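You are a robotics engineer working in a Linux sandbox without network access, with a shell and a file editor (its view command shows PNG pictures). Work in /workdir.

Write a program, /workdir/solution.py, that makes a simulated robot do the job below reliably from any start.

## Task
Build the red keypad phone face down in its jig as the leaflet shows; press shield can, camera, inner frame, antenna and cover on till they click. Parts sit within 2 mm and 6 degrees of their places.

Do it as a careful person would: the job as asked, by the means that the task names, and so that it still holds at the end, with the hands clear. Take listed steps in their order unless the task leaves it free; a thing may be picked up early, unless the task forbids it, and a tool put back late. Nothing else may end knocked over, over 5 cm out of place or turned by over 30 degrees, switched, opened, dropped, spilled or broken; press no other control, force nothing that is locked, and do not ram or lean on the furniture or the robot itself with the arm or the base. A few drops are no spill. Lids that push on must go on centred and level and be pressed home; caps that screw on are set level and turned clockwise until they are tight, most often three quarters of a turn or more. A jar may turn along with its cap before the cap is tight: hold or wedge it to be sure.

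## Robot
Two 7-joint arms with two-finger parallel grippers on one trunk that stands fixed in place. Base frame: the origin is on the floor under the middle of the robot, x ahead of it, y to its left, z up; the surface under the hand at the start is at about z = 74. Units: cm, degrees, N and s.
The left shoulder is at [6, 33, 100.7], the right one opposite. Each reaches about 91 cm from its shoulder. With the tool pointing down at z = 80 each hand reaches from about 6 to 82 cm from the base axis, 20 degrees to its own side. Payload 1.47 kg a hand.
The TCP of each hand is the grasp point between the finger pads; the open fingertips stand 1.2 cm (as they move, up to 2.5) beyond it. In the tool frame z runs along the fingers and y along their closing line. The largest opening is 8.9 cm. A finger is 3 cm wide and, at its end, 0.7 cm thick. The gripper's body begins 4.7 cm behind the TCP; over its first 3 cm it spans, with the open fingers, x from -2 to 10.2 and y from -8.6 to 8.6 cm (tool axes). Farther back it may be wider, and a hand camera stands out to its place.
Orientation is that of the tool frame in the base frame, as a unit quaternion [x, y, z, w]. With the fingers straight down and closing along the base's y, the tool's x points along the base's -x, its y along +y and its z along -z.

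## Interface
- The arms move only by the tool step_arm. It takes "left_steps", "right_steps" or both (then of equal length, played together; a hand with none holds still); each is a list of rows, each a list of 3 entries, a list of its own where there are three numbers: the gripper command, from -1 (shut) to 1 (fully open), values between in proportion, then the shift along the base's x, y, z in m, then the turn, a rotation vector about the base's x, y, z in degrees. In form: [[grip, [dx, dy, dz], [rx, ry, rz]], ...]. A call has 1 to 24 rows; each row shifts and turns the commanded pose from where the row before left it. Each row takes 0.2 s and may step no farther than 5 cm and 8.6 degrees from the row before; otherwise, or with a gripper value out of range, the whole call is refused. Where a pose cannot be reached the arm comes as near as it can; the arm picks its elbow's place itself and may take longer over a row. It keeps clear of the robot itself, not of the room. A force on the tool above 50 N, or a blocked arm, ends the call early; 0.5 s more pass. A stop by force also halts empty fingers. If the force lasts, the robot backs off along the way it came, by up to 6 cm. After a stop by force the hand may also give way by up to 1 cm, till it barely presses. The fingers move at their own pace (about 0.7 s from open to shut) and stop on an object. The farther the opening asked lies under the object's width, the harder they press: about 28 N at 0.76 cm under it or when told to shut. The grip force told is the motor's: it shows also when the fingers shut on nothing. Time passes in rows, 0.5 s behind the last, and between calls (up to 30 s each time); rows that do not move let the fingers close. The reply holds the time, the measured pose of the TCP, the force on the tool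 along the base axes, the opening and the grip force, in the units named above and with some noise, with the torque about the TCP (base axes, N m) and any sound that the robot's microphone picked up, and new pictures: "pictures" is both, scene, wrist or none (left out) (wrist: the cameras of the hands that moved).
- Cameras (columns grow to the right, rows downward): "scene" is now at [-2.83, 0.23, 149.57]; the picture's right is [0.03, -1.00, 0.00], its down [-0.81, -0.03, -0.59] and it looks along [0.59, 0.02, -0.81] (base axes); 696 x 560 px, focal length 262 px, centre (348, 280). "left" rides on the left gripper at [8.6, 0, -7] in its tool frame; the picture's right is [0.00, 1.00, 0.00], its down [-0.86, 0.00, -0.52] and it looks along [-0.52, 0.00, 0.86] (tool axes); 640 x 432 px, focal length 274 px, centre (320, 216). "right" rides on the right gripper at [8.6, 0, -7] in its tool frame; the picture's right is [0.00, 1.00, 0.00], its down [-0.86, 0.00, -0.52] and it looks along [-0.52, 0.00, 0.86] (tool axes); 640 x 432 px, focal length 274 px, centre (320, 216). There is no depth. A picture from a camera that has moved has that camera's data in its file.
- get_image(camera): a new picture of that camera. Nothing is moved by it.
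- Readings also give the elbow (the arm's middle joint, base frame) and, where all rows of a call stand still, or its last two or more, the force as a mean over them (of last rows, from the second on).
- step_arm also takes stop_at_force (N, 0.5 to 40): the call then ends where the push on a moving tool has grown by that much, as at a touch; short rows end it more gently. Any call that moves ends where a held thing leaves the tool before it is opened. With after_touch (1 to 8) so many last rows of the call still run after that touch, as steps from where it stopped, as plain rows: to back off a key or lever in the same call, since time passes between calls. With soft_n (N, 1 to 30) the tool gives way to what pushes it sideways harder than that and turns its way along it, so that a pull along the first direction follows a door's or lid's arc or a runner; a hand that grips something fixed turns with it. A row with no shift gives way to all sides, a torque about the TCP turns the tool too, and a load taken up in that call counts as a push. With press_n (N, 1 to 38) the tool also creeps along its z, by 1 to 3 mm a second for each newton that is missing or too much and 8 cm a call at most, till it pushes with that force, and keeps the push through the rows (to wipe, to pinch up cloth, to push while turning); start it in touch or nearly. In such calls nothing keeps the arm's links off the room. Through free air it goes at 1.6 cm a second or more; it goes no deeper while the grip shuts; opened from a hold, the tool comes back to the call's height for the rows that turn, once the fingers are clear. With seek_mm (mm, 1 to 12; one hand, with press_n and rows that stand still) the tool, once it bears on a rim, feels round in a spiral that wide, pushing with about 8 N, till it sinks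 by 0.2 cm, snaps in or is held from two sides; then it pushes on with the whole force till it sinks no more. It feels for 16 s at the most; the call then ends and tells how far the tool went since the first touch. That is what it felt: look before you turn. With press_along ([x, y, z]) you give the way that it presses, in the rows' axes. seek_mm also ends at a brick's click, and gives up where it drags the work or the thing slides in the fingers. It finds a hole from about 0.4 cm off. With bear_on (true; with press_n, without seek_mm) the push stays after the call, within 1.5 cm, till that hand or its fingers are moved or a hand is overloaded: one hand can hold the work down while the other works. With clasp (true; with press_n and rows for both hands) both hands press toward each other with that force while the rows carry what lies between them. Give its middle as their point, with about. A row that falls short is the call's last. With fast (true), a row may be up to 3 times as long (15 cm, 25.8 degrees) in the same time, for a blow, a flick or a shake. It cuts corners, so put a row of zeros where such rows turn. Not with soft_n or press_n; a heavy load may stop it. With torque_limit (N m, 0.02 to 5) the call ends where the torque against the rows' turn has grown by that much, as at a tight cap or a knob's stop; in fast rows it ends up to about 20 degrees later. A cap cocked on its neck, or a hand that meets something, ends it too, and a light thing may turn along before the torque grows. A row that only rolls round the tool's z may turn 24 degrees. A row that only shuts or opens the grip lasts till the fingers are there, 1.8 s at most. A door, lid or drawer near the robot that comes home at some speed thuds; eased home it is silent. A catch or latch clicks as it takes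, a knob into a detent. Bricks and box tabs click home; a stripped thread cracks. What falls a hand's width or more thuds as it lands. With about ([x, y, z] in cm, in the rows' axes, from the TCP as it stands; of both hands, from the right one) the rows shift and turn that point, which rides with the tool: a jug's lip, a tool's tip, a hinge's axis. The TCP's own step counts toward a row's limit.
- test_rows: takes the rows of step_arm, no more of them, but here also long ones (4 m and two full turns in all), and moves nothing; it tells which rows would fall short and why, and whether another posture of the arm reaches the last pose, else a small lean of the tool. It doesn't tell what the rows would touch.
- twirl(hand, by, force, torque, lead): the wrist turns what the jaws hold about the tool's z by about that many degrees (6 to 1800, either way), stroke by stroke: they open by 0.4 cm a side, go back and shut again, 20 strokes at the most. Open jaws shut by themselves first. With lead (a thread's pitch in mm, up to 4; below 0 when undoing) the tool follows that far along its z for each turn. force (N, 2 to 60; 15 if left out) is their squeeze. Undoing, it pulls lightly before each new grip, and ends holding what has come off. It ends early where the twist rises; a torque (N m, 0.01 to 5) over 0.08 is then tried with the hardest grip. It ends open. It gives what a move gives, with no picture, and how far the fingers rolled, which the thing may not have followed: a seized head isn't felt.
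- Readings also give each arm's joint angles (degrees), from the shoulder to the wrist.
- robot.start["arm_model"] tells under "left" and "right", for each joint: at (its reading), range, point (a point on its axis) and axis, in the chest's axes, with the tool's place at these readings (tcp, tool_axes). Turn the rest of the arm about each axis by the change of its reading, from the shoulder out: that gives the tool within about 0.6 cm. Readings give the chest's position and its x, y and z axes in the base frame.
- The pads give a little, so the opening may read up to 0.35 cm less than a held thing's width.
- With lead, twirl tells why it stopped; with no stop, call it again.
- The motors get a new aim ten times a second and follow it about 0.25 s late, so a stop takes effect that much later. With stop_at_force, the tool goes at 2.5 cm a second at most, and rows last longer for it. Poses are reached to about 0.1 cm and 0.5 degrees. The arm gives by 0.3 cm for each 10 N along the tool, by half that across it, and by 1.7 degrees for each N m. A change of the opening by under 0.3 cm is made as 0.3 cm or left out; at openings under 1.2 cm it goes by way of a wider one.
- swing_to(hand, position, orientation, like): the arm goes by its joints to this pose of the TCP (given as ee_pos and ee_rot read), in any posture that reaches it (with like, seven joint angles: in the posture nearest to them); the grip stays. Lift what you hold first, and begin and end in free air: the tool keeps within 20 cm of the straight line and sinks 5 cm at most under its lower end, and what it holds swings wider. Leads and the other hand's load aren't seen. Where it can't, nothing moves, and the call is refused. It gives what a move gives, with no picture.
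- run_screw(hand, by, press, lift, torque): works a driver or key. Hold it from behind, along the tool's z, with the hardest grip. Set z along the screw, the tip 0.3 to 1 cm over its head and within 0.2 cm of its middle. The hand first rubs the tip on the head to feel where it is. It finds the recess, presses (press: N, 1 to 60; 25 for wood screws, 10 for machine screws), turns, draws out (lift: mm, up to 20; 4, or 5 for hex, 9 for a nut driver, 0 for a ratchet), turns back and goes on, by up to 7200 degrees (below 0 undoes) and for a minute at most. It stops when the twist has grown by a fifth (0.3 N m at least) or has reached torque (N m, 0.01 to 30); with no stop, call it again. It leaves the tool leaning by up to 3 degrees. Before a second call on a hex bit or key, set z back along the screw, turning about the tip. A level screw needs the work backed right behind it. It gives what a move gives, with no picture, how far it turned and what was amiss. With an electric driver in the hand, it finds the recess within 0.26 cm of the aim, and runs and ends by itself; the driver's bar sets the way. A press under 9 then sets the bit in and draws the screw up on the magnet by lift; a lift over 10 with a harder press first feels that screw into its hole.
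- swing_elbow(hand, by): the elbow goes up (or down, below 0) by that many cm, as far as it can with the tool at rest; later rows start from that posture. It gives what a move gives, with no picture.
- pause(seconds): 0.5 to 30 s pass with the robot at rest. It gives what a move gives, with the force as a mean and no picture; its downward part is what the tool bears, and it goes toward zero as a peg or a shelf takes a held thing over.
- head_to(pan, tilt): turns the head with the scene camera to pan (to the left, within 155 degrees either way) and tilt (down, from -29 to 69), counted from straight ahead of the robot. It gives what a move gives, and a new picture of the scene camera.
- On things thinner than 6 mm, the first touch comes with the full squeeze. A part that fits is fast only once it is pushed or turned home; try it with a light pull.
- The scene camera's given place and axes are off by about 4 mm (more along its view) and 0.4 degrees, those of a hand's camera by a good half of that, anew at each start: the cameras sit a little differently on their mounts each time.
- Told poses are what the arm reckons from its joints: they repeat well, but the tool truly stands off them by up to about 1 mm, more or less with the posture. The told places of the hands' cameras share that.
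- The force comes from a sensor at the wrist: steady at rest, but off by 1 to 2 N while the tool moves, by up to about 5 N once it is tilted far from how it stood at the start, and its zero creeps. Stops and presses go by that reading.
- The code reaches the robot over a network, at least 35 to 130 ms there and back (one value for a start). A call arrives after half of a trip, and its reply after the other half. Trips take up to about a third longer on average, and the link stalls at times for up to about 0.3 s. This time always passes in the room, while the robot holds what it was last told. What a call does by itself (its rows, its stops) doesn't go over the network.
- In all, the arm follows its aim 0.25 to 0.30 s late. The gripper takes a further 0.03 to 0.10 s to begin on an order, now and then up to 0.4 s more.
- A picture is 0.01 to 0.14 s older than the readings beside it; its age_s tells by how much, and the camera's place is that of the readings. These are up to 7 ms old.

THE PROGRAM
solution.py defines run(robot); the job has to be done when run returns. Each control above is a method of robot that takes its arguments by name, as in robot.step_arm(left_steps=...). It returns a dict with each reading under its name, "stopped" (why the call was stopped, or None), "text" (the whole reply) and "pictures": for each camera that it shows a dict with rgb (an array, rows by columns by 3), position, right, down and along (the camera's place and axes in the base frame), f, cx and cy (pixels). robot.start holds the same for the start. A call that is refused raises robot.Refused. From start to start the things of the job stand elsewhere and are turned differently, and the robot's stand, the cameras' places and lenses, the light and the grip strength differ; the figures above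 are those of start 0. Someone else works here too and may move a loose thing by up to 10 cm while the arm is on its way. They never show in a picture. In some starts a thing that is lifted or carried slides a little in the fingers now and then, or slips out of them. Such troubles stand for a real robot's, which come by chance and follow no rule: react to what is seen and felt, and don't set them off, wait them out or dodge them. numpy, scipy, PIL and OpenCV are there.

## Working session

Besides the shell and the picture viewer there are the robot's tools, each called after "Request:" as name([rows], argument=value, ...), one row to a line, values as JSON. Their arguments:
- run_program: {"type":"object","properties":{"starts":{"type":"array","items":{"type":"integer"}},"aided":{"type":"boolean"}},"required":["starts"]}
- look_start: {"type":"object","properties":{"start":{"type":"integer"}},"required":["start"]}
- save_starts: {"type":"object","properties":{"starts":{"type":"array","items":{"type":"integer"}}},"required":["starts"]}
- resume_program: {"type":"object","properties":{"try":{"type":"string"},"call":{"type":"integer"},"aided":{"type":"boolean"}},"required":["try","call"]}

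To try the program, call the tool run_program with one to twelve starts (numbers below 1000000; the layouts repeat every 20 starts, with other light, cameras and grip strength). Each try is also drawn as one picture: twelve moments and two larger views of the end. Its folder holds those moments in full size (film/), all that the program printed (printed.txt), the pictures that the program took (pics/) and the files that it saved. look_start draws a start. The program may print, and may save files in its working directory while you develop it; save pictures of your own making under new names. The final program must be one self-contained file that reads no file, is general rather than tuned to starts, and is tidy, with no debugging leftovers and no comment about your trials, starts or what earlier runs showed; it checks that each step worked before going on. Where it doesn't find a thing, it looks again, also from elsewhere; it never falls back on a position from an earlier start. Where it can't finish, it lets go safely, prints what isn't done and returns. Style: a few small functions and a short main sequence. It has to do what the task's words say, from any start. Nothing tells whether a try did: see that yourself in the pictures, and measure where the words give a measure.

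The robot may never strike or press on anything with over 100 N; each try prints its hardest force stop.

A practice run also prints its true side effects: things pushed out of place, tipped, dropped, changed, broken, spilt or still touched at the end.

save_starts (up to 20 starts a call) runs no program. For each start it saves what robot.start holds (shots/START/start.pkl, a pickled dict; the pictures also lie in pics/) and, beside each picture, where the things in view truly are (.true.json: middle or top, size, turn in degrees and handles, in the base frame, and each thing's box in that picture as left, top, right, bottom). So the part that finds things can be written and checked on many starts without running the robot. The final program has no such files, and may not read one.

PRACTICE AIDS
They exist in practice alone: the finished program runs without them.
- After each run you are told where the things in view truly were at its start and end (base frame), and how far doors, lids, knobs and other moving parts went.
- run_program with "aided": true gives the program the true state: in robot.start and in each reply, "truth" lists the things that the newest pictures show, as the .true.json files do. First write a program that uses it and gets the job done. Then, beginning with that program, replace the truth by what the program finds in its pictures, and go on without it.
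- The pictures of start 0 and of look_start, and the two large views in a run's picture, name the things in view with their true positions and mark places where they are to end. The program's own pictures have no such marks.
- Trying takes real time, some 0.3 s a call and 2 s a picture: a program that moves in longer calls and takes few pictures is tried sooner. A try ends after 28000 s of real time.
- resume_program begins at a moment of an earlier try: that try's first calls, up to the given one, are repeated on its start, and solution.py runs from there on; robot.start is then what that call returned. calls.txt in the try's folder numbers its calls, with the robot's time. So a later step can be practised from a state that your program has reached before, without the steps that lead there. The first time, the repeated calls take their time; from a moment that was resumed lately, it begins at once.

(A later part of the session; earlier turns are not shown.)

```bash
cd /workdir; sed -n 1,460p solution.py
```

```text
"""Builds the red keypad phone in its jig.

Every part is described by its outline and print. Template matching finds a part, and fitting the
description's edges to pictures of a hand camera measures it. Lengths are in cm, angles in degrees.
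A part's own frame has x towards the phone's earpiece end, y to the left and z = 0 in its top face.
"""
import copy
from itertools import chain, product

import cv2
import numpy as np
from numpy.lib.stride_tricks import sliding_window_view
from scipy.ndimage import map_coordinates
from scipy.spatial.transform import Rotation

TABLE, MAT_TOP = 74.0, 74.6

# ---------------------------------------------------------------- what the parts look like

MAT, WHITE, BLACK = (100, 145, 185), (220, 215, 200), (35, 35, 35)
RED, GREEN, BLUE = (175, 40, 38), (35, 105, 55), (50, 85, 170)
GOLD, YELLOW, ORANGE = (205, 170, 70), (235, 195, 45), (220, 120, 40)
GREY, SILVER, CREAM = (100, 100, 100), (180, 180, 180), (240, 200, 120)


def box(x, y, long, wide, radius=0.0):
    """The corners of a rounded rectangle, counter-clockwise."""
    arc = np.linspace(0, np.pi / 2, 7 if radius else 1)
    corners = []
    for k, sign in enumerate(((1, 1), (-1, 1), (-1, -1), (1, -1))):
        middle = np.array([x, y]) + np.array(sign) * (np.array([long, wide]) / 2 - radius)
        corners.append(middle + radius * np.c_[np.cos(arc + k * np.pi / 2), np.sin(arc + k * np.pi / 2)])
    return np.vstack(corners)


def disc(x, y, diameter):
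    return box(x, y, diameter, diameter, diameter / 2)


def patch(polygon, colour, z=0.0, depth=0.0):
    """A flat print (no depth), a solid that reaches down from z, or a pit (depth below zero)."""
    return np.array(polygon, float), colour, z, depth


class Shape:
    """Patches, the first being the body, and points along their edges.
    Turned by symmetry degrees it is the same again; 0 means round."""

    def __init__(self, *patches, symmetry=360):
        self.patches, self.symmetry = patches, symmetry
        self.size = np.ptp(patches[0][0], axis=0)
        self.low = np.r_[-self.size / 2, patches[0][2] - patches[0][3]]
        self.high = np.r_[self.size / 2, max(z for _, _, z, _ in patches)]
        self.is_thin = self.low[2] > -0.1
        self.crest = max(z for polygon, _, z, _ in patches if (polygon.min(0) * polygon.max(0) < 0).all())
        spacing = np.clip(self.size.max() / 50, 0.06, 0.14)
        rows = []
        for index, (polygon, colour, z, depth) in enumerate(patches):
            points, normals = along_edges(polygon, spacing)
            tone = np.zeros((len(points), 3))
            if not depth:
                tone = self.colour_at(points + 0.03 * normals) - self.colour_at(points - 0.03 * normals)
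            ones, outward = np.ones(len(points)), -normals if depth < 0 else normals
            rows.append(np.c_[points, z * ones, outward, abs(depth) * ones, tone, index * ones])
        rows = np.vstack(rows)
        rows = rows[(rows[:, 5] > 0) | rows[:, 6:9].any(axis=1)]
        self.points, self.normals = rows[:, :3], np.c_[rows[:, 3:5], np.zeros(len(rows))]
        self.depths, self.index = rows[:, 5], rows[:, 9].astype(int)
        is_fine = np.array([np.ptp(polygon, axis=0).min() < 0.15 for polygon, *_ in patches])
        self.worth = np.where(is_fine[self.index], 0.2, 1)    # blur and glare wash fine lines out
        self.tones = rows[:, 6:9] / np.maximum(np.linalg.norm(rows[:, 6:9], axis=1, keepdims=True), 1)

    def colour_at(self, points):
        colours = np.tile(np.array(MAT, float), (len(points), 1))
        for polygon, colour, _, _ in self.patches:
            inside = [cv2.pointPolygonTest(polygon.astype('f4'), tuple(p), False) > 0 for p in points]
            colours[inside] = colour
        return colours


def along_edges(polygon, spacing):
    """Evenly spaced points on a polygon and their outward normals."""
    sides = np.roll(polygon, -1, axis=0) - polygon
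    lengths = np.linalg.norm(sides, axis=1)
    ends = np.cumsum(lengths)
    count = max(8, 4 * round(ends[-1] / spacing / 4))
    at = (np.arange(count) + 0.5) * ends[-1] / count
    side = np.searchsorted(ends, at)
    tangents = sides[side] / lengths[side, None]
    return polygon[side] + tangents * (at - ends[side] + lengths[side])[:, None], tangents[:, ::-1] * (1, -1)



PIN_HOLES = ((5.3, 1.8), (-5.6, -1.5))
SHAPES = {
    'shell': Shape(patch(box(0, 0, 12.58, 5.58, 0.95), RED, 0.21, 0.39),
                   patch(box(0, 0, 12.19, 5.19, 0.75), RED, 0.365, 0.15),
                   patch(box(2.1, 0, 4.2, 3.4), BLACK),
                   patch(box(-2.9, 0, 4.2, 4.0, 0.35), WHITE, -0.05, -0.13),
                   patch(box(5.22, 0, 1.23, 1.93, 0.2), BLACK, 0.18, 0.17),
                   patch(box(5.22, 0, 0.98, 1.68, 0.1), RED, 0.18, -0.17)),
    'keymat': Shape(patch(box(0, 0, 4.58, 4.48, 0.2), WHITE, 0, 0.3),
                    patch(disc(1.49, 0, 1.26), BLACK), patch(disc(1.49, 0, 0.81), WHITE),
                    *[patch(disc(0.37 - 0.69 * i, 1.25 * j, 0.365), GREY) for i in range(4) for j in (-1, 0, 1)]),
    'screen': Shape(patch(box(0, 0, 4.6, 3.8, 0.1), WHITE, -0.02, 0.3),
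                    patch(box(0, 0, 4.3, 3.5), SILVER),
                    patch(box(-1.325, 0, 1.64, 1.97), ORANGE), patch(box(-0.905, 0, 0.44, 1.26), BLACK)),
    'earpiece': Shape(patch(box(0, 0, 0.89, 1.59, 0.25), GOLD, -0.025, 0.335), patch(box(0, 0, 0.5, 1.0), BLACK),
                      symmetry=180),
    'main board': Shape(patch(box(0, 0, 12.0, 5.0, 0.65), GREEN, 0, 0.08),
                        patch(box(0.8, 0, 1.5, 2.5), BLACK),
                        *[patch(box(0.8 + i, 0.5 * j, 0.32, 0.26), GOLD) for i in (-0.3, 0.3) for j in (-1, 0, 1)],
                        patch(box(-1.55, 0.95, 0.9, 0.9), BLACK, 0.09, 0.09),
                        patch(box(-1.5, -0.9, 0.6, 1.0), BLACK, 0.09, 0.09),
                        patch(box(3.9, -1.7, 1.78, 0.99, 0.15), BLACK, 0.22, 0.21),
                        patch(box(-3.8, 0, 2.3, 3.1), GOLD),
                        patch(box(-3.85, 0.55, 1.1, 1.1), BLACK, 0.09, 0.09),
                        patch(box(-3.85, -0.65, 0.9, 0.7), BLACK, 0.09, 0.09)),
    'shield can': Shape(patch(box(0, 0, 2.2, 3.0, 0.1), SILVER, 0, 0.3),
                        *[patch(disc(0.1 + 0.5 * i, 0.5 * j, 0.28), GREY) for i in (-1, 0, 1) for j in range(-2, 3)]),
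    'camera': Shape(patch(box(0, 0, 1.185, 1.185, 0.05), BLACK, 0, 0.57), patch(disc(0, 0, 0.9), BLACK, 0.28, 0.27),
                    symmetry=90),
    'sim card': Shape(patch([(0.75, 1.25), (-0.75, 1.25), (-0.75, -0.95), (-0.45, -1.25), (0.75, -1.25)],
                            YELLOW, 0, 0.02),
                      patch([(0, -1.0), (0.45, -0.25), (0.15, -0.25), (0.15, 0.88), (-0.15, 0.88),
                             (-0.15, -0.25), (-0.45, -0.25)], BLACK)),
    'motor': Shape(patch(box(0, 0, 1.5, 0.7, 0.12), BLUE, -0.08, 0.52), patch(box(0, 0, 1.0, 0.36), WHITE),
                   symmetry=180),
    'inner frame': Shape(patch(box(0, 0, 12.1, 5.1, 0.7), GREY, 0, 0.47),
                         patch(box(4.1, 0, 1.3, 1.3, 0.1), MAT, 0, -0.01),
                         patch(box(3.9, -1.7, 1.65, 0.86, 0.1), MAT, 0, -0.01),
                         patch(box(0.8, 0, 1.2, 2.2, 0.1), MAT, 0, -0.01),
                         patch(box(2.35, -0.8, 0.3, 1.4), GOLD),
                         *[patch(disc(x, y, 0.34), BLACK) for x, y in PIN_HOLES]),
    'antenna': Shape(patch(box(0, 0, 0.8, 2.58, 0.05), ORANGE, -0.02, 0.41),
                     *[patch(box(x, 0, 0.1, 2.2), CREAM) for x in (-0.19, 0, 0.19)], symmetry=180),
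    'loudspeaker': Shape(patch(disc(0, 0, 1.92), SILVER, 0, 0.45),
                         patch(disc(0, 0, 1.5), BLACK), patch(disc(0, 0, 0.6), SILVER), symmetry=0),
    'battery': Shape(patch(box(0, 0, 5.18, 3.58, 0.2), WHITE, -0.02, 0.46),
                     patch(box(1.985, 0, 1.0, 3.4), ORANGE),
                     *[patch(box(2.063, y, 0.55, 0.28), CREAM) for y in (-0.34, -0.75, -1.16)]),
    'cover': Shape(patch(box(0, 0, 12.58, 5.58, 0.95), RED, -0.04, 1.48),
                   patch(box(4.1, 0, 1.6, 1.6, 0.7), BLACK)),
}

# ---------------------------------------------------------------- poses and pictures


def pose(position=(0, 0, 0), turn=(0, 0, 0)):
    """A 4 x 4 pose from a position and a rotation vector."""
    matrix = np.eye(4)
    matrix[:3, :3] = Rotation.from_rotvec(np.array(turn, float), degrees=True).as_matrix()
    matrix[:3, 3] = position
    return matrix


def flat(position, yaw=0.0):
    return pose(position, (0, 0, yaw))


def raised(place, by):
    return pose((0, 0, by)) @ place


def at_least(place, height):
    return raised(place, max(0, height - place[2, 3]))


def apart(one, other):
    return np.linalg.norm((one - other)[:2, 3])


def apply(matrix, points):
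    return points @ matrix[:3, :3].T + matrix[:3, 3]


def turn_of(matrix):
    return Rotation.from_matrix(matrix[:3, :3]).as_rotvec(degrees=True)


def yaw_of(matrix):
    return np.degrees(np.arctan2(matrix[1, 0], matrix[0, 0]))


def tilt_of(matrix):
    return np.degrees(np.arccos(np.clip(matrix[2, 2], -1, 1)))


inv = np.linalg.inv


class View:
    """A picture, its camera's pose, and boxes (pose, low corner, high corner) that block the sight."""

    def __init__(self, picture, mount=np.eye(4), blinds=(), hand=None):
        self.rgb = cv2.GaussianBlur(picture['rgb'].astype('f4'), (0, 0), 0.6)
        self.told = pose(picture['position'])
        self.told[:3, :3] = Rotation.from_matrix(np.c_[picture['right'], picture['down'], picture['along']]).as_matrix()
        self.camera = self.told @ mount
        self.focal, self.centre = picture['f'], np.array([picture['cx'], picture['cy']]) - 0.5
        self.blinds, self.hand = list(blinds), hand

    def behind(self, things):
        """The same view, with these shapes at their places blocking the sight as well."""
        view = copy.copy(self)
        view.blinds = self.blinds + [(place, shape.low - 0.1, shape.high + 0.1) for shape, place in things]
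        return view

    def from_hand(self):
        """The same view in the frame of the hand that took it."""
        view, back = copy.copy(self), inv(self.hand)
        view.camera, view.blinds = back @ self.camera, [(back @ place, *box) for place, *box in self.blinds]
        return view

    def project(self, points, camera=None):
        local = apply(inv(self.camera if camera is None else camera), points)
        return self.focal * local[..., :2] / np.maximum(local[..., 2:], 1e-3) + self.centre

    def sees(self, points):
        pixels = self.project(points)
        seen = ((pixels > 3) & (pixels < np.array(self.rgb.shape[1::-1]) - 4)).all(axis=-1)
        for frame, low, high in self.blinds:
            eye = apply(inv(frame), self.camera[:3, 3])
            ray = apply(inv(frame), points) - eye + 1e-9
            one, other = (np.moveaxis((corner - eye) / ray, -1, 0).copy() for corner in (low, high))
            enters, leaves = np.minimum(one, other).max(axis=0), np.maximum(one, other).min(axis=0)
            seen &= (enters > leaves) | (enters > 1) | (leaves < 0)
        return seen

    def sample(self, pixels, blur=0):
        pixels = pixels.astype('f4')
        rgb = cv2.GaussianBlur(self.rgb, (0, 0), blur) if blur else self.rgb
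        return cv2.remap(rgb, pixels[..., 0], pixels[..., 1], cv2.INTER_LINEAR, borderMode=cv2.BORDER_REPLICATE)


def visible_edges(shape, place, view):
    """The edge points that a view shows: in the part's frame, as pixels, their normals there, their numbers."""
    eye = apply(inv(place), view.camera[:3, 3])
    points = shape.points.copy()
    wall_shows = ((eye - points) * shape.normals).sum(axis=1) > 0
    points[:, 2] -= shape.depths * wall_shows
    numbers = np.flatnonzero(view.sees(apply(place, points)))
    points = points[numbers]
    pixels = view.project(apply(place, points))
    tangents = view.project(apply(place, points + 0.01 * np.cross((0, 0, 1), shape.normals[numbers]))) - pixels
    normals = tangents[:, ::-1] * (-1, 1) / np.linalg.norm(tangents, axis=1, keepdims=True)
    return points, pixels, normals, numbers


def edge_strength(view, pixels, normals, tones):
    """How fast the colour changes along the normals: in the print's sense, or in any for an outline."""
    change = view.sample(pixels + 0.7 * normals[:, None]) - view.sample(pixels - 0.7 * normals[:, None])
    printed = tones.any(axis=1)[:, None]
    return np.where(printed, np.einsum('ijk,ik->ij', change, tones), np.linalg.norm(change, axis=2))


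def best_shift(shape, place, view, span):
    """The shift in pixels, up to span, that lays the part's edges best on those of the picture."""
    _, pixels, normals, numbers = visible_edges(shape, place, view)
    if len(pixels) < 10 or not span:
        return np.zeros(2)
    shifts = np.mgrid[-span:span + 1, -span:span + 1].reshape(2, -1).T
    strength = edge_strength(view, pixels[:, None] + shifts, normals, shape.tones[numbers])
    return shifts[np.tanh(np.maximum(strength, 0) / 40).sum(axis=0).argmax()]


def match_edges(shape, place, view, reach, span=0):
    """Pairs edge points with the nearest strong edges of the picture, up to reach pixels off."""
    points, pixels, normals, numbers = visible_edges(shape, place, view)
    if not len(points):
        return points, pixels, normals, np.zeros(0), numbers
    pixels = pixels + best_shift(shape, place, view, span)
    offsets = np.arange(-reach - 0.5, reach + 0.6, 0.5)
    strength = edge_strength(view, pixels[:, None] + offsets[:, None] * normals[:, None], normals, shape.tones[numbers])
    before, here, after = strength[:, :-2], strength[:, 1:-1], strength[:, 2:]
    peaks = np.where((here > before) & (here >= after), here * np.exp(-(offsets[1:-1] / reach) ** 2), 0)
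    best = np.arange(len(points)), peaks.argmax(axis=1)
    bend = np.minimum(before[best] - 2 * here[best] + after[best], -1e-6)
    shift = offsets[1:-1][best[1]] + 0.25 * np.clip((before[best] - after[best]) / bend, -1, 1)
    weights = np.clip((here[best] - 6) / 24, 0, 1) * (peaks[best] > 0)
    return points, pixels + shift[:, None] * normals, normals, weights, numbers


def fit(shape, guess, views, spread, mount_spread=(0,) * 6, span=0):
    """Fits a pose to the views. spread tells how far it may lie from the guess (3 shifts, 3 turns, in
    the part's axes), mount_spread how far the camera may sit from where the views have it.
    Returns the pose, the share of edge points (or of the print's) that agree, and the change to the camera."""
    spread = np.r_[spread, mount_spread, [0.008] * 3 * len(views)]
    free = np.flatnonzero(spread)

    def unpack(values):
        full = np.zeros(len(spread))
        full[free] = values * spread[free]
        mount = pose(full[6:9], full[9:12])
        cameras = [pose(shake) @ camera @ mount for shake, camera in zip(full[12:].reshape(-1, 3), told)]
        return guess @ pose(full[:3], full[3:6]), cameras, mount

    def misses(values):
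        place, cameras, _ = unpack(values)
        return np.concatenate([((view.project(apply(place, points), camera) - targets) * normals).sum(axis=1)
                               for view, camera, (points, targets, normals, _, _) in zip(views, cameras, matches)])

    told = [view.camera for view in views]
    values = np.zeros(len(free))
    for reach, span in ((3, span), (3, 0), (2, 0), (1.5, 0), (1.5, 0)):
        place, cameras, _ = unpack(values)
        for view, camera in zip(views, cameras):
            view.camera = camera
        matches = [match_edges(shape, place, view, reach, span) for view in views]
        strengths = np.concatenate([match[3] for match in matches])
        miss = misses(values)
        slopes = np.array([misses(values + step) - miss for step in 1e-3 * np.eye(len(free))]).T / 1e-3
        step = np.zeros(len(free))
        for width in (4 * span + 0.25 * reach,) + (0.25 * reach,) * 4:
            weights = strengths / (1 + ((miss + slopes @ step) / width) ** 2) / 0.6 ** 2
            step = -np.linalg.solve(slopes.T * weights @ slopes + np.eye(len(free)), slopes.T * weights @ miss + values)
        values = values + step
    for view, camera in zip(views, told):
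        view.camera = camera
    agree = (strengths > 0.1) & (np.abs(misses(values)) < 0.7)
    numbers = np.concatenate([match[4] for match in matches])
    worth, printed = shape.worth[numbers], shape.tones[numbers].any(axis=1)
    place, _, mount = unpack(values)
    return place, min(agree @ worth / max(worth.sum(), 20), (agree[printed].sum() + 10) / (worth @ printed + 10)), mount


# ---------------------------------------------------------------- finding things in a picture


def top_view(view, level, scale, spread=1.3):
    """The level plane below a camera as seen from above: its colours, what of it is seen, and its points."""
    eye = view.camera[:3, 3]
    height = eye[2] - level
    steps = np.arange(-spread * height, spread * height, 1 / scale)
    points = np.stack(np.meshgrid(eye[0] + steps, eye[1] + steps, [level]), axis=-1)[:, :, 0]
    left, top, wide, high = cv2.boundingRect(view.sees(points[::4, ::4]).astype('u1'))
    points = points[4 * top:4 * (top + high) + 1, 4 * left:4 * (left + wide) + 1]
    return view.sample(view.project(points), blur=0.3 * view.focal / height / scale), view.sees(points), points


def blueness(image):
    return (image[..., 2] - image[..., 0]) / (image.mean(axis=-1) + 20)


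def find_mat(view):
    """The middle of the largest blue area on the table, or None."""
    image, seen, points = top_view(view, TABLE, 1, 1.6)
    blue = seen & (blueness(image) > 0.19)
    outlines = cv2.findContours(cv2.morphologyEx(blue.astype('u1'), cv2.MORPH_OPEN, np.ones((3, 3))),
                                cv2.RETR_EXTERNAL, cv2.CHAIN_APPROX_NONE)[0]
    outline = max(outlines, key=cv2.contourArea, default=None)
    if outline is None or cv2.contourArea(outline) < 800:
        return None
    column, row = cv2.minAreaRect(outline)[0]
    return points[round(row), round(column)]


def is_taken(views, points):
    """Which of these points on the mat are seen to be something else than bare mat."""
    seen = np.array([view.sees(points) for view in views])
    blue = [blueness(view.sample(view.project(points))) > np.percentile(blueness(view.rgb[::8, ::8]), 85) / 2
            for view in views]
    return seen.any(axis=0) & ~(seen & blue).any(axis=0)


def grid_on_mat(place, half):
    """Points 0.25 cm apart that fill a rectangle with this middle and half size."""
    steps = [np.linspace(-h, h, int(8 * h) + 1) for h in half]
    return apply(flat((*place[:2, 3], MAT_TOP), yaw_of(place)), np.stack(np.meshgrid(*steps, [0]), axis=-1)[:, :, 0])


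def clutter(views, place, half):
    return is_taken(views, grid_on_mat(place, half)).mean()


def layers_of(image):
    """Per pixel: the colour (brightness counts for less than hue), its square, and the direction of an edge."""
    colour = (image - 0.5 * image.mean(axis=2, keepdims=True)) / 100
    dx, dy = (cv2.Sobel(image, -1, *order, scale=1 / 8) for order in ((1, 0), (0, 1)))
    xx, yy, xy = ((one * other).sum(axis=2, keepdims=True) for one, other in ((dx, dx), (dy, dy), (dx, dy)))
    return np.dstack([colour, (colour ** 2).sum(axis=2), np.dstack([xx - yy, 2 * xy]) / (xx + yy + 64)])


def template(shape, yaw, scale):
    """Weights for the layers and a constant, which add up to 1 for a perfect likeness of the part."""
    half = int(np.linalg.norm(shape.size) / 2 * scale) + 7
    image = np.full((8 * half + 4, 8 * half + 4, 4), (*MAT, 0), 'u1')
    for polygon, colour, _, _ in shape.patches:
        corners = (polygon @ flat((0, 0, 0), yaw)[:2, :2].T * scale + half) * 4 + 1.5
        cv2.fillPoly(image, [np.round(corners).astype('i4')], (*colour, 255))
    image = cv2.resize(image, None, fx=0.25, fy=0.25, interpolation=cv2.INTER_AREA)
    image = cv2.GaussianBlur(image.astype('f4'), (0, 0), 0.7)
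    layers, body = layers_of(image[..., :3].copy()), image[..., 3] ** 2
    margin = (cv2.dilate(body, np.ones((11, 11))) > 1000) & (cv2.dilate(body, np.ones((3, 3))) < 1000)
    area = (body / body.sum() + 0.15 * margin / margin.sum()).astype('f4')[..., None]
    edges = layers[..., 4:] / (layers[..., 4:] ** 2).sum()
    return np.dstack([2 * layers[..., :3] * area, -area, edges]), -(layers[..., 3:4] * area).sum()


def best_matches(layers, seen, yaws, weights, constants):
    """The most promising pixels, found with the mean templates of a few sectors, and their scores by yaw."""
    layers = np.pad(layers, [(weights.shape[1] // 2,) * 2] * 2 + [(0, 0)], 'edge')
    sectors = yaws % 180 // 45
    means = [weights[sectors == sector].mean(axis=0) for sector in set(sectors)]
    rough = np.max([sum(cv2.matchTemplate(layers[..., k:k + 3], mean[..., k:k + 3], cv2.TM_CCORR) for k in (0, 3))
                    for mean in means], axis=0)
    spots = np.unravel_index(np.argsort(np.where(seen, -rough, np.inf), axis=None)[:800], seen.shape)
    windows = sliding_window_view(layers, weights.shape[1:])[spots]
    return spots, windows.reshape(len(windows), -1) @ weights.reshape(len(yaws), -1).T + constants


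def sightings(shape, views, level):
    """Level poses of what looks like the part with its top near that level, the best first."""
    scale = np.clip(18 / shape.size.max(), 3, 7)
    yaws = np.arange(0, shape.symmetry or 1, 5 if shape.size.max() > 8 else 10)
    weights, constants = map(np.array, zip(*(template(shape, yaw, scale) for yaw in yaws)))
    found = []
    for view in views:
        image, seen, points = top_view(view, level, scale)
        blue = blueness(image)
        mat = np.median(image[seen & (blue >= np.percentile(blue[seen], 90) - 0.12)], axis=0)
        layers = layers_of(np.where(seen[..., None], image / (mat + 1), 1) * np.array(MAT, 'f4'))
        spots, scores = best_matches(layers, seen, yaws, weights, constants)
        rays = points[spots] - view.camera[:3, 3]
        slant = (rays[:, :2] ** 2).sum(axis=1) / rays[:, 2] ** 2
        found += zip(scores.max(axis=1) - 0.05 * slant, points[spots], yaws[scores.argmax(axis=1)])
    distinct = []
    for score, point, yaw in sorted(found, key=lambda sighting: -sighting[0]):
        if score > 0.25 and all(np.linalg.norm(point - other[:3, 3]) > 2 for other in distinct):
            distinct.append(flat(point, yaw))
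    return distinct


def solids_of(shape):
    return [np.vstack([np.insert(polygon, 2, level, axis=1) for level in (z, z - depth)])
            for polygon, _, z, depth in shape.patches]


def silhouette(shape, place, eye, middle, scale, half):
    """A part's outline as it falls on the level plane through middle, seen from the eye."""
    image = np.zeros((2 * half + 1, 2 * half + 1), 'f4')
    for corners in solids_of(shape):
        rays = apply(place, corners) - eye
        points = (eye + rays * (middle[2] - eye[2]) / rays[:, 2:] - middle)[:, :2] * scale + half
        cv2.fillConvexPoly(image, cv2.convexHull(np.round(16 * points).astype('i4')), 1, shift=4)
    return image


def resting_poses(shape, middle, levels):
    """The ways in which the camera may lie: upright, on its side, on its lens's rim or on its lens."""
    corners = np.vstack(solids_of(shape))
    for tilt, period in ((0, 90), (90, 360), (117, 360), (178, 90)):
        for yaw in range(0, period, 10):
            place = flat(middle, yaw) @ pose(turn=(0, tilt, 0)) @ pose((0, 0, 0.2))
            yield from (raised(place, level - apply(place, corners)[:, 2].min()) for level in levels)


def camera_mask(image, on_mat):
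    """1 where a picture may show the black camera and -1 where not. On the mat its hue tells it from its shadow."""
    def lacks(channels, limit):
```

Request:
run_program(starts=[121,123,126,128,130,132,134,139,135,136,120,124], aided=false)

```text
start 121: the program ran to its end; ended at 1008 s after 669 calls; force stops 0; side effects: none; picture: runs/065_start121/film.png
truly, at the start (base frame, cm): gold earpiece middle [52.0, -19.5, 75.5], turned -90.0 degrees; small screen middle [41.0, 17.5, 75.5], turned -90.0 degrees; white keymat middle [43.0, -11.5, 75.5], turned -90.0 degrees; green main board middle [54.5, 17.5, 75.5], turned -90.0 degrees; blue vibration motor middle [59.0, -19.5, 75.6], turned -90.0 degrees; yellow sim card middle [44.5, -20.0, 75.3], turned -90.0 degrees; round loudspeaker middle [52.0, -11.5, 75.5], turned -90.0 degrees; white battery pack middle [41.0, 9.0, 75.5], turned -90.0 degrees; shield can middle [59.0, -11.5, 75.2], turned -90.0 degrees; square camera middle [56.2, -26.7, 75.0], turned 30.0 degrees; grey inner frame middle [54.5, 9.0, 75.0], turned -90.0 degrees; orange antenna middle [59.0, -27.0, 75.5], turned -90.0 degrees; red battery cover middle [60.8, 29.0, 75.4], turned 78.0 degrees; blue job board middle [50.0, -1.0, 75.9], turned -90.0 degrees; red face shell middle [54.0, -1.0, 75.9], turned -90.0 degrees; keypad phone leaflet middle [80.7, -6.4, 87.3], turned -96.0 degrees
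truly, at the end (base frame, cm): red battery cover middle [54.0, -1.0, 76.4], turned -90.0 degrees; white usb lead middle [58.7, 60.3, 74.2]; white wide usb plug middle [56.6, 69.8, 74.4], turned 0.0 degrees
The phone is built.

start 123: the program ran to its end; ended at 534 s after 301 calls; force stops 0; side effects: kp shell was pushed out of place; picture: runs/065_start123/film.png
truly, at the start (base frame, cm): gold earpiece middle [42.0, -14.5, 75.5], turned -90.0 degrees; small screen middle [31.0, 22.5, 75.5], turned -90.0 degrees; white keymat middle [33.0, -6.5, 75.5], turned -90.0 degrees; green main board middle [44.5, 22.5, 75.5], turned -90.0 degrees; blue vibration motor middle [49.0, -14.5, 75.6], turned -90.0 degrees; yellow sim card middle [34.5, -15.0, 75.3], turned -90.0 degrees; round loudspeaker middle [42.0, -6.5, 75.5], turned -90.0 degrees; white battery pack middle [31.0, 14.0, 75.5], turned -90.0 degrees; shield can middle [49.0, -6.5, 75.2], turned -90.0 degrees; square camera middle [53.6, -9.6, 75.0], turned -133.0 degrees; grey inner frame middle [48.1, 14.5, 75.0], turned -102.0 degrees; orange antenna middle [49.0, -22.0, 75.5], turned -90.0 degrees; red battery cover middle [51.6, 36.4, 75.4], turned 138.0 degrees; red face shell middle [44.0, 4.0, 75.9], turned -90.0 degrees; blue job board middle [40.0, 4.0, 75.9], turned -90.0 degrees; keypad phone leaflet middle [70.9, -0.2, 87.3], turned -94.0 degrees
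truly, at the end (base frame, cm): gold earpiece middle [42.0, -14.5, 75.5], turned -90.0 degrees; small screen middle [31.0, 22.5, 75.5], turned -90.0 degrees; white keymat middle [31.5, 4.5, 75.2], turned -91.0 degrees; green main board middle [44.5, 22.5, 75.5], turned -90.0 degrees; blue vibration motor middle [49.0, -14.5, 75.6], turned -90.0 degrees; yellow sim card middle [34.5, -15.0, 75.3], turned -90.0 degrees; round loudspeaker middle [42.0, -6.5, 75.5], turned -90.0 degrees; white battery pack middle [31.0, 14.0, 75.5], turned -90.0 degrees; shield can middle [49.0, -6.5, 75.2], turned -90.0 degrees; grey inner frame middle [48.1, 14.5, 75.0], turned -102.0 degrees; orange antenna middle [49.0, -22.0, 75.5], turned -90.0 degrees; red battery cover middle [51.6, 36.4, 75.4], turned 138.0 degrees; white usb lead middle [48.7, 65.3, 74.2]; white wide usb plug middle [46.6, 74.8, 74.4], turned 0.0 degrees; white small usb plug middle [50.8, 74.7, 74.4], turned 0.0 degrees
keymat: it slipped out of the fingers
keymat: something is in the way of the fingers
keymat: the fingers could not get hold of it
keymat: the fingers could not get hold of it
keymat: the fingers missed it
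keymat: the fingers could not get hold of it
keymat: the fingers missed it
keymat: the fingers could not get hold of it
keymat: the fingers could not get hold of it
keymat: the fingers could not get hold of it
keymat: the fingers missed it
keymat: the fingers could not get hold of it
Stopped at the keymat: it could not be put in. Not put in: keymat, screen, earpiece, main board, shield can, camera, sim card, motor, inner frame, antenna, loudspeaker, battery, cover

start 126: the program ran to its end; ended at 981 s after 670 calls; force stops 0; side effects: none; picture: runs/065_start126/film.png
truly, at the start (base frame, cm): gold earpiece middle [42.0, -19.5, 75.5], turned -90.0 degrees; small screen middle [31.0, 17.5, 75.5], turned -90.0 degrees; white keymat middle [33.0, -11.5, 75.5], turned -90.0 degrees; green main board middle [44.5, 17.5, 75.5], turned -90.0 degrees; blue vibration motor middle [49.0, -19.5, 75.6], turned -90.0 degrees; yellow sim card middle [34.5, -20.0, 75.3], turned -90.0 degrees; round loudspeaker middle [42.0, -11.5, 75.5], turned -90.0 degrees; white battery pack middle [31.0, 9.0, 75.5], turned -90.0 degrees; shield can middle [49.0, -11.5, 75.2], turned -90.0 degrees; square camera middle [24.4, 1.8, 75.0], turned -139.0 degrees; grey inner frame middle [44.5, 9.0, 75.0], turned -90.0 degrees; orange antenna middle [49.0, -27.0, 75.5], turned -90.0 degrees; red battery cover middle [49.7, 30.0, 75.4], turned -144.0 degrees; red face shell middle [44.0, -1.0, 75.9], turned -90.0 degrees; blue job board middle [40.0, -1.0, 75.9], turned -90.0 degrees; keypad phone leaflet middle [67.9, -1.2, 87.3], turned -88.0 degrees
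truly, at the end (base frame, cm): red battery cover middle [44.0, -1.0, 76.4], turned -90.0 degrees; white usb lead middle [48.7, 60.3, 74.2]; white wide usb plug middle [46.6, 69.7, 74.4], turned 0.0 degrees; white small usb plug middle [50.8, 69.7, 74.4], turned 0.0 degrees
The phone is built.

start 128: the program ran to its end; ended at 1075 s after 725 calls; force stops 0; side effects: none; picture: runs/065_start128/film.png
truly, at the start (base frame, cm): gold earpiece middle [47.0, -24.5, 75.5], turned -90.0 degrees; small screen middle [36.0, 12.5, 75.5], turned -90.0 degrees; white keymat middle [38.0, -16.5, 75.5], turned -90.0 degrees; green main board middle [49.5, 12.5, 75.5], turned -90.0 degrees; blue vibration motor middle [54.0, -24.5, 75.6], turned -90.0 degrees; yellow sim card middle [39.5, -25.0, 75.3], turned -90.0 degrees; round loudspeaker middle [47.0, -16.5, 75.5], turned -90.0 degrees; white battery pack middle [36.0, 4.0, 75.5], turned -90.0 degrees; shield can middle [54.0, -16.5, 75.2], turned -90.0 degrees; square camera middle [28.6, -10.9, 74.8], turned -32.0 degrees; grey inner frame middle [49.5, 4.0, 75.0], turned -90.0 degrees; orange antenna middle [54.0, -32.0, 75.5], turned -90.0 degrees; red battery cover middle [54.0, 21.0, 75.4], turned 99.0 degrees; red face shell middle [49.0, -6.0, 75.9], turned -90.0 degrees; blue job board middle [45.0, -6.0, 75.9], turned -90.0 degrees; keypad phone leaflet middle [76.1, 3.5, 87.3], turned -94.0 degrees
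truly, at the end (base frame, cm): red battery cover middle [49.0, -5.9, 76.4], turned -90.0 degrees; white usb lead middle [53.7, 55.3, 74.2]; white wide usb plug middle [51.6, 64.8, 74.4], turned 0.0 degrees
The phone is built.

start 130: the program ran to its end; ended at 932 s after 646 calls; force stops 0; side effects: none; picture: runs/065_start130/film.png
truly, at the start (base frame, cm): gold earpiece middle [42.0, -24.5, 75.5], turned -90.0 degrees; small screen middle [31.0, 12.5, 75.5], turned -90.0 degrees; white keymat middle [33.0, -16.5, 75.5], turned -90.0 degrees; green main board middle [44.5, 12.5, 75.5], turned -90.0 degrees; blue vibration motor middle [49.0, -24.5, 75.6], turned -90.0 degrees; yellow sim card middle [34.5, -25.0, 75.3], turned -90.0 degrees; round loudspeaker middle [42.0, -16.5, 75.5], turned -90.0 degrees; white battery pack middle [31.0, 4.0, 75.5], turned -90.0 degrees; shield can middle [49.0, -16.5, 75.2], turned -90.0 degrees; square camera middle [30.3, -26.4, 75.0], turned -162.0 degrees; grey inner frame middle [44.5, 4.0, 75.0], turned -90.0 degrees; orange antenna middle [49.0, -32.0, 75.5], turned -90.0 degrees; red battery cover middle [35.1, 21.2, 75.4], turned 81.0 degrees; red face shell middle [44.0, -6.0, 75.9], turned -90.0 degrees; blue job board middle [40.0, -6.0, 75.9], turned -90.0 degrees; keypad phone leaflet middle [70.6, 1.1, 87.3], turned -92.0 degrees
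truly, at the end (base frame, cm): red battery cover middle [44.0, -6.0, 76.4], turned -90.0 degrees; white usb lead middle [48.7, 55.3, 74.2]; white wide usb plug middle [46.6, 64.8, 74.4], turned 0.0 degrees; white small usb plug middle [50.8, 64.7, 74.4], turned 0.0 degrees
The phone is built.

start 132: the program ran to its end; ended at 969 s after 667 calls; force stops 0; side effects: none; picture: runs/065_start132/film.png
truly, at the start (base frame, cm): gold earpiece middle [42.0, -24.5, 75.5], turned -90.0 degrees; small screen middle [31.0, 12.5, 75.5], turned -90.0 degrees; white keymat middle [33.0, -16.5, 75.5], turned -90.0 degrees; green main board middle [44.5, 12.5, 75.5], turned -90.0 degrees; blue vibration motor middle [49.0, -24.5, 75.6], turned -90.0 degrees; yellow sim card middle [34.5, -25.0, 75.3], turned -90.0 degrees; round loudspeaker middle [42.0, -16.5, 75.5], turned -90.0 degrees; white battery pack middle [31.0, 4.0, 75.5], turned -90.0 degrees; shield can middle [49.0, -16.5, 75.2], turned -90.0 degrees; square camera middle [31.3, -28.1, 75.0], turned 76.0 degrees; grey inner frame middle [44.5, 4.0, 75.0], turned -90.0 degrees; orange antenna middle [49.0, -32.0, 75.5], turned -90.0 degrees; red battery cover middle [39.1, 24.9, 75.4], turned -141.0 degrees; keypad phone leaflet middle [70.7, -11.8, 87.3], turned -90.0 degrees; red face shell middle [44.0, -6.0, 75.9], turned -90.0 degrees; blue job board middle [40.0, -6.0, 75.9], turned -90.0 degrees
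truly, at the end (base frame, cm): red battery cover middle [44.0, -6.0, 76.4], turned -90.0 degrees; white usb lead middle [48.7, 55.3, 74.2]; white wide usb plug middle [46.6, 64.7, 74.4], turned 0.0 degrees; white small usb plug middle [50.8, 64.7, 74.4], turned 0.0 degrees
antenna: it slipped out of the fingers
The phone is built.

start 134: the program ran to its end; ended at 1054 s after 716 calls; force stops 0; side effects: none; picture: runs/065_start134/film.png
truly, at the start (base frame, cm): gold earpiece middle [42.0, -24.5, 75.5], turned -90.0 degrees; small screen middle [31.0, 12.5, 75.5], turned -90.0 degrees; white keymat middle [33.0, -16.5, 75.5], turned -90.0 degrees; green main board middle [44.5, 12.5, 75.5], turned -90.0 degrees; blue vibration motor middle [49.0, -24.5, 75.6], turned -90.0 degrees; yellow sim card middle [34.5, -25.0, 75.3], turned -90.0 degrees; round loudspeaker middle [42.0, -16.5, 75.5], turned -90.0 degrees; white battery pack middle [31.0, 4.0, 75.5], turned -90.0 degrees; shield can middle [49.0, -16.5, 75.2], turned -90.0 degrees; grey inner frame middle [44.5, 4.0, 75.0], turned -90.0 degrees; orange antenna middle [49.0, -32.0, 75.5], turned -90.0 degrees; red battery cover middle [46.9, 22.1, 75.4], turned -77.0 degrees; red face shell middle [44.0, -6.0, 75.9], turned -90.0 degrees; blue job board middle [40.0, -6.0, 75.9], turned -90.0 degrees; keypad phone leaflet middle [69.1, 2.0, 87.3], turned -86.0 degrees
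truly, at the end (base frame, cm): red battery cover middle [44.0, -6.0, 76.4], turned -90.0 degrees; white usb lead middle [48.7, 55.3, 74.2]; white wide usb plug middle [46.6, 64.8, 74.4], turned 0.0 degrees; white small usb plug middle [50.8, 64.7, 74.4], turned 0.0 degrees
The phone is built.

start 139: the program ran to its end; ended at 892 s after 626 calls; force stops 0; side effects: none; picture: runs/065_start139/film.png
truly, at the start (base frame, cm): gold earpiece middle [47.0, -19.5, 75.5], turned -90.0 degrees; small screen middle [36.0, 17.5, 75.5], turned -90.0 degrees; white keymat middle [38.0, -11.5, 75.5], turned -90.0 degrees; green main board middle [49.5, 17.5, 75.5], turned -90.0 degrees; blue vibration motor middle [54.0, -19.5, 75.6], turned -90.0 degrees; yellow sim card middle [39.5, -20.0, 75.3], turned -90.0 degrees; round loudspeaker middle [47.0, -11.5, 75.5], turned -90.0 degrees; white battery pack middle [36.0, 9.0, 75.5], turned -90.0 degrees; shield can middle [54.0, -11.5, 75.2], turned -90.0 degrees; square camera middle [51.0, -23.6, 75.0], turned 110.0 degrees; grey inner frame middle [53.2, 29.9, 75.0], turned -121.0 degrees; orange antenna middle [54.0, -27.0, 75.5], turned -90.0 degrees; red battery cover middle [33.3, 25.8, 75.4], turned -77.0 degrees; red face shell middle [49.0, -1.0, 75.9], turned -90.0 degrees; blue job board middle [45.0, -1.0, 75.9], turned -90.0 degrees; keypad phone leaflet middle [75.4, -9.4, 87.3], turned -98.0 degrees
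truly, at the end (base frame, cm): red battery cover middle [49.0, -1.0, 76.4], turned -90.0 degrees; white usb lead middle [53.7, 60.3, 74.2]; white wide usb plug middle [51.6, 69.8, 74.4], turned 0.0 degrees; white small usb plug middle [55.8, 69.7, 74.4], turned 0.0 degrees
The phone is built.

start 135: the program ran to its end; ended at 978 s after 668 calls; force stops 0; side effects: none; picture: runs/065_start135/film.png
truly, at the start (base frame, cm): gold earpiece middle [57.0, -24.5, 75.5], turned -90.0 degrees; small screen middle [46.0, 12.5, 75.5], turned -90.0 degrees; white keymat middle [48.0, -16.5, 75.5], turned -90.0 degrees; green main board middle [59.5, 12.5, 75.5], turned -90.0 degrees; blue vibration motor middle [64.0, -24.5, 75.6], turned -90.0 degrees; yellow sim card middle [49.5, -25.0, 75.3], turned -90.0 degrees; round loudspeaker middle [57.0, -16.5, 75.5], turned -90.0 degrees; white battery pack middle [46.0, 4.0, 75.5], turned -90.0 degrees; shield can middle [64.0, -16.5, 75.2], turned -90.0 degrees; square camera middle [68.8, -17.2, 75.0], turned -45.0 degrees; grey inner frame middle [59.5, 4.0, 75.0], turned -90.0 degrees; orange antenna middle [64.0, -32.0, 75.5], turned -90.0 degrees; red battery cover middle [57.2, 23.7, 75.4], turned 71.0 degrees; blue job board middle [55.0, -6.0, 75.9], turned -90.0 degrees; red face shell middle [59.0, -6.0, 75.9], turned -90.0 degrees
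truly, at the end (base frame, cm): red battery cover middle [59.0, -6.0, 76.4], turned -90.0 degrees; white usb lead middle [63.7, 55.3, 74.2]; white wide usb plug middle [61.6, 64.8, 74.4], turned 0.0 degrees
The phone is built.

start 136: the program ran to its end; ended at 975 s after 673 calls; force stops 0; side effects: none; picture: runs/065_start136/film.png
truly, at the start (base frame, cm): gold earpiece middle [42.0, -9.5, 75.5], turned -90.0 degrees; small screen middle [31.0, 27.5, 75.5], turned -90.0 degrees; white keymat middle [33.0, -1.5, 75.5], turned -90.0 degrees; green main board middle [44.5, 27.5, 75.5], turned -90.0 degrees; blue vibration motor middle [49.0, -9.5, 75.6], turned -90.0 degrees; yellow sim card middle [34.5, -10.0, 75.3], turned -90.0 degrees; round loudspeaker middle [42.0, -1.5, 75.5], turned -90.0 degrees; white battery pack middle [31.0, 19.0, 75.5], turned -90.0 degrees; shield can middle [49.0, -1.5, 75.2], turned -90.0 degrees; square camera middle [57.3, -21.4, 74.4], turned -177.0 degrees; grey inner frame middle [44.5, 19.0, 75.0], turned -90.0 degrees; orange antenna middle [49.0, -17.0, 75.5], turned -90.0 degrees; red battery cover middle [40.7, 38.0, 75.4], turned -117.0 degrees; red face shell middle [44.0, 9.0, 75.9], turned -90.0 degrees; blue job board middle [40.0, 9.0, 75.9], turned -90.0 degrees; keypad phone leaflet middle [69.9, 1.3, 87.3], turned -93.0 degrees
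truly, at the end (base frame, cm): red battery cover middle [44.0, 9.0, 76.4], turned -90.0 degrees; white usb lead middle [48.7, 70.3, 74.2]; white wide usb plug middle [46.6, 79.8, 74.4], turned 0.0 degrees; white small usb plug middle [50.8, 79.7, 74.4], turned 0.0 degrees
The phone is built.

start 120: the program ran to its end; ended at 997 s after 676 calls; force stops 0; side effects: none; picture: runs/065_start120/film.png
truly, at the start (base frame, cm): gold earpiece middle [52.0, -24.5, 75.5], turned -90.0 degrees; small screen middle [41.0, 12.5, 75.5], turned -90.0 degrees; white keymat middle [43.0, -16.5, 75.5], turned -90.0 degrees; green main board middle [54.5, 12.5, 75.5], turned -90.0 degrees; blue vibration motor middle [59.0, -24.5, 75.6], turned -90.0 degrees; yellow sim card middle [44.5, -25.0, 75.3], turned -90.0 degrees; round loudspeaker middle [52.0, -16.5, 75.5], turned -90.0 degrees; white battery pack middle [41.0, 4.0, 75.5], turned -90.0 degrees; shield can middle [59.0, -16.5, 75.2], turned -90.0 degrees; square camera middle [66.5, -22.1, 74.8], turned 137.0 degrees; grey inner frame middle [54.5, 4.0, 75.0], turned -90.0 degrees; orange antenna middle [59.0, -32.0, 75.5], turned -90.0 degrees; red battery cover middle [49.9, 25.2, 75.4], turned 81.0 degrees; blue job board middle [50.0, -6.0, 75.9], turned -90.0 degrees; red face shell middle [54.0, -6.0, 75.9], turned -90.0 degrees
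truly, at the end (base frame, cm): red battery cover middle [54.0, -6.0, 76.4], turned -90.0 degrees; white usb lead middle [58.7, 55.3, 74.2]; white wide usb plug middle [56.6, 64.8, 74.4], turned 0.0 degrees; white small usb plug middle [60.8, 64.7, 74.4], turned 0.0 degrees
The phone is built.

start 124: the program ran to its end; ended at 996 s after 664 calls; force stops 0; side effects: none; picture: runs/065_start124/film.png
truly, at the start (base frame, cm): gold earpiece middle [42.0, -9.5, 75.5], turned -90.0 degrees; small screen middle [31.0, 27.5, 75.5], turned -90.0 degrees; white keymat middle [33.0, -1.5, 75.5], turned -90.0 degrees; green main board middle [44.5, 27.5, 75.5], turned -90.0 degrees; blue vibration motor middle [49.0, -9.5, 75.6], turned -90.0 degrees; yellow sim card middle [34.5, -10.0, 75.3], turned -90.0 degrees; round loudspeaker middle [42.0, -1.5, 75.5], turned -90.0 degrees; white battery pack middle [31.0, 19.0, 75.5], turned -90.0 degrees; shield can middle [49.0, -1.5, 75.2], turned -90.0 degrees; grey inner frame middle [51.7, 36.6, 75.0], turned -71.0 degrees; orange antenna middle [49.0, -17.0, 75.5], turned -90.0 degrees; red battery cover middle [33.2, 38.1, 75.4], turned -153.0 degrees; red face shell middle [44.0, 9.0, 75.9], turned -90.0 degrees; blue job board middle [40.0, 9.0, 75.9], turned -90.0 degrees; keypad phone leaflet middle [68.8, 6.1, 87.3], turned -91.0 degrees; white usb lead middle [48.7, 70.3, 74.2]
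truly, at the end (base frame, cm): red battery cover middle [44.0, 9.0, 76.4], turned -90.0 degrees; white usb lead middle [48.7, 70.3, 74.2]; white wide usb plug middle [46.6, 79.7, 74.4], turned 0.0 degrees; white small usb plug middle [50.8, 79.7, 74.4], turned 0.0 degrees
The phone is built.
```

```bash
cd /workdir; ls runs/065_start123; ls runs/065_start123/pics | head -100 | tr '\n' ' '; echo; cut -c1-220 runs/065_start123/calls.txt | head -90
```

```text
calls.txt
film
film.png
pics
printed.txt
solution.py
000_left.json 000_left.png 000_right.json 000_right.png 000_scene.json 000_scene.png 006_scene.json 006_scene.png 008_left.json 008_left.png 011_left.json 011_left.png 016_right.json 016_right.png 018_right.json 018_right.png 023_left.json 023_left.png 026_left.json 026_left.png 028_left.json 028_left.png 031_left.json 031_left.png 033_left.json 033_left.png 044_right.json 044_right.png 047_right.json 047_right.png 049_right.json 049_right.png 052_right.json 052_right.png 054_right.json 054_right.png 065_left.json 065_left.png 067_left.json 067_left.png 084_left.json 084_left.png 090_left.json 090_left.png 092_left.json 092_left.png 094_left.json 094_left.png 097_left.json 097_left.png 099_left.json 099_left.png 102_left.json 102_left.png 120_left.json 120_left.png 122_left.json 122_left.png 131_left.json 131_left.png 134_left.json 134_left.png 136_left.json 136_left.png 138_left.json 138_left.png 141_left.json 141_left.png 143_left.json 143_left.png 169_left.json 169_left.png 171_left.json 171_left.png 174_left.json 174_left.png 176_left.json 176_left.png 185_left.json 185_left.png 187_left.json 187_left.png 189_left.json 189_left.png 191_left.json 191_left.png 194_left.json 194_left.png 196_left.json 196_left.png 208_left.json 208_left.png 210_left.json 210_left.png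 212_left.json 212_left.png 214_left.json 214_left.png 224_left.json 224_left.png 
1 1.1 s step_arm
2 2.6 s swing_to
3 3.6 s step_arm
4 5.8 s swing_to
5 6.9 s head_to
6 9.8 s step_arm
7 10.7 s step_arm
8 12.7 s step_arm
9 13.5 s step_arm
10 14.6 s step_arm
11 15.9 s swing_to
12 19.0 s step_arm
13 19.8 s step_arm
14 21.9 s step_arm
15 22.7 s step_arm
16 35.1 s step_arm
17 36.5 s swing_to
18 40.1 s step_arm
19 40.9 s step_arm
20 42.6 s step_arm
21 43.4 s step_arm
22 45.1 s step_arm
23 45.9 s step_arm
24 49.5 s step_arm
25 50.4 s step_arm
26 52.0 s step_arm
27 52.9 s step_arm
28 56.9 s step_arm
29 59.5 s step_arm
30 60.9 s step_arm
31 62.0 s step_arm
32 64.7 s step_arm
33 67.1 s swing_to
34 70.9 s step_arm
35 71.7 s step_arm
36 73.4 s step_arm
37 74.2 s step_arm
38 75.9 s step_arm
39 76.7 s step_arm
40 80.4 s step_arm
41 81.2 s step_arm
42 82.9 s step_arm
43 83.8 s step_arm
44 88.5 s step_arm
45 91.0 s step_arm
46 92.4 s step_arm
47 93.4 s step_arm
48 96.5 s step_arm
49 98.8 s swing_to
50 103.7 s step_arm
51 104.5 s step_arm
52 106.2 s step_arm
53 107.0 s step_arm
54 108.8 s step_arm
55 111.2 s step_arm
56 112.2 s step_arm
57 113.2 s step_arm
58 114.3 s step_arm
59 115.3 s step_arm
60 116.3 s step_arm
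61 117.6 s step_arm
62 118.6 s step_arm
63 119.7 s step_arm
64 120.7 s step_arm
65 121.9 s step_arm
66 124.2 s step_arm
67 125.0 s step_arm
68 126.4 s step_arm
69 127.6 s step_arm
70 129.2 s step_arm
71 131.1 s step_arm
72 131.9 s step_arm
73 133.5 s step_arm
74 134.4 s step_arm
75 136.4 s step_arm
76 137.3 s step_arm
77 138.9 s step_arm
78 139.7 s step_arm
79 143.9 s step_arm
80 144.7 s step_arm
81 146.4 s step_arm
82 147.2 s step_arm
83 151.5 s step_arm
84 152.7 s step_arm
85 155.0 s step_arm
86 156.0 s step_arm
87 157.0 s step_arm
88 158.5 s step_arm
89 164.3 s step_arm
90 165.6 s step_arm
```

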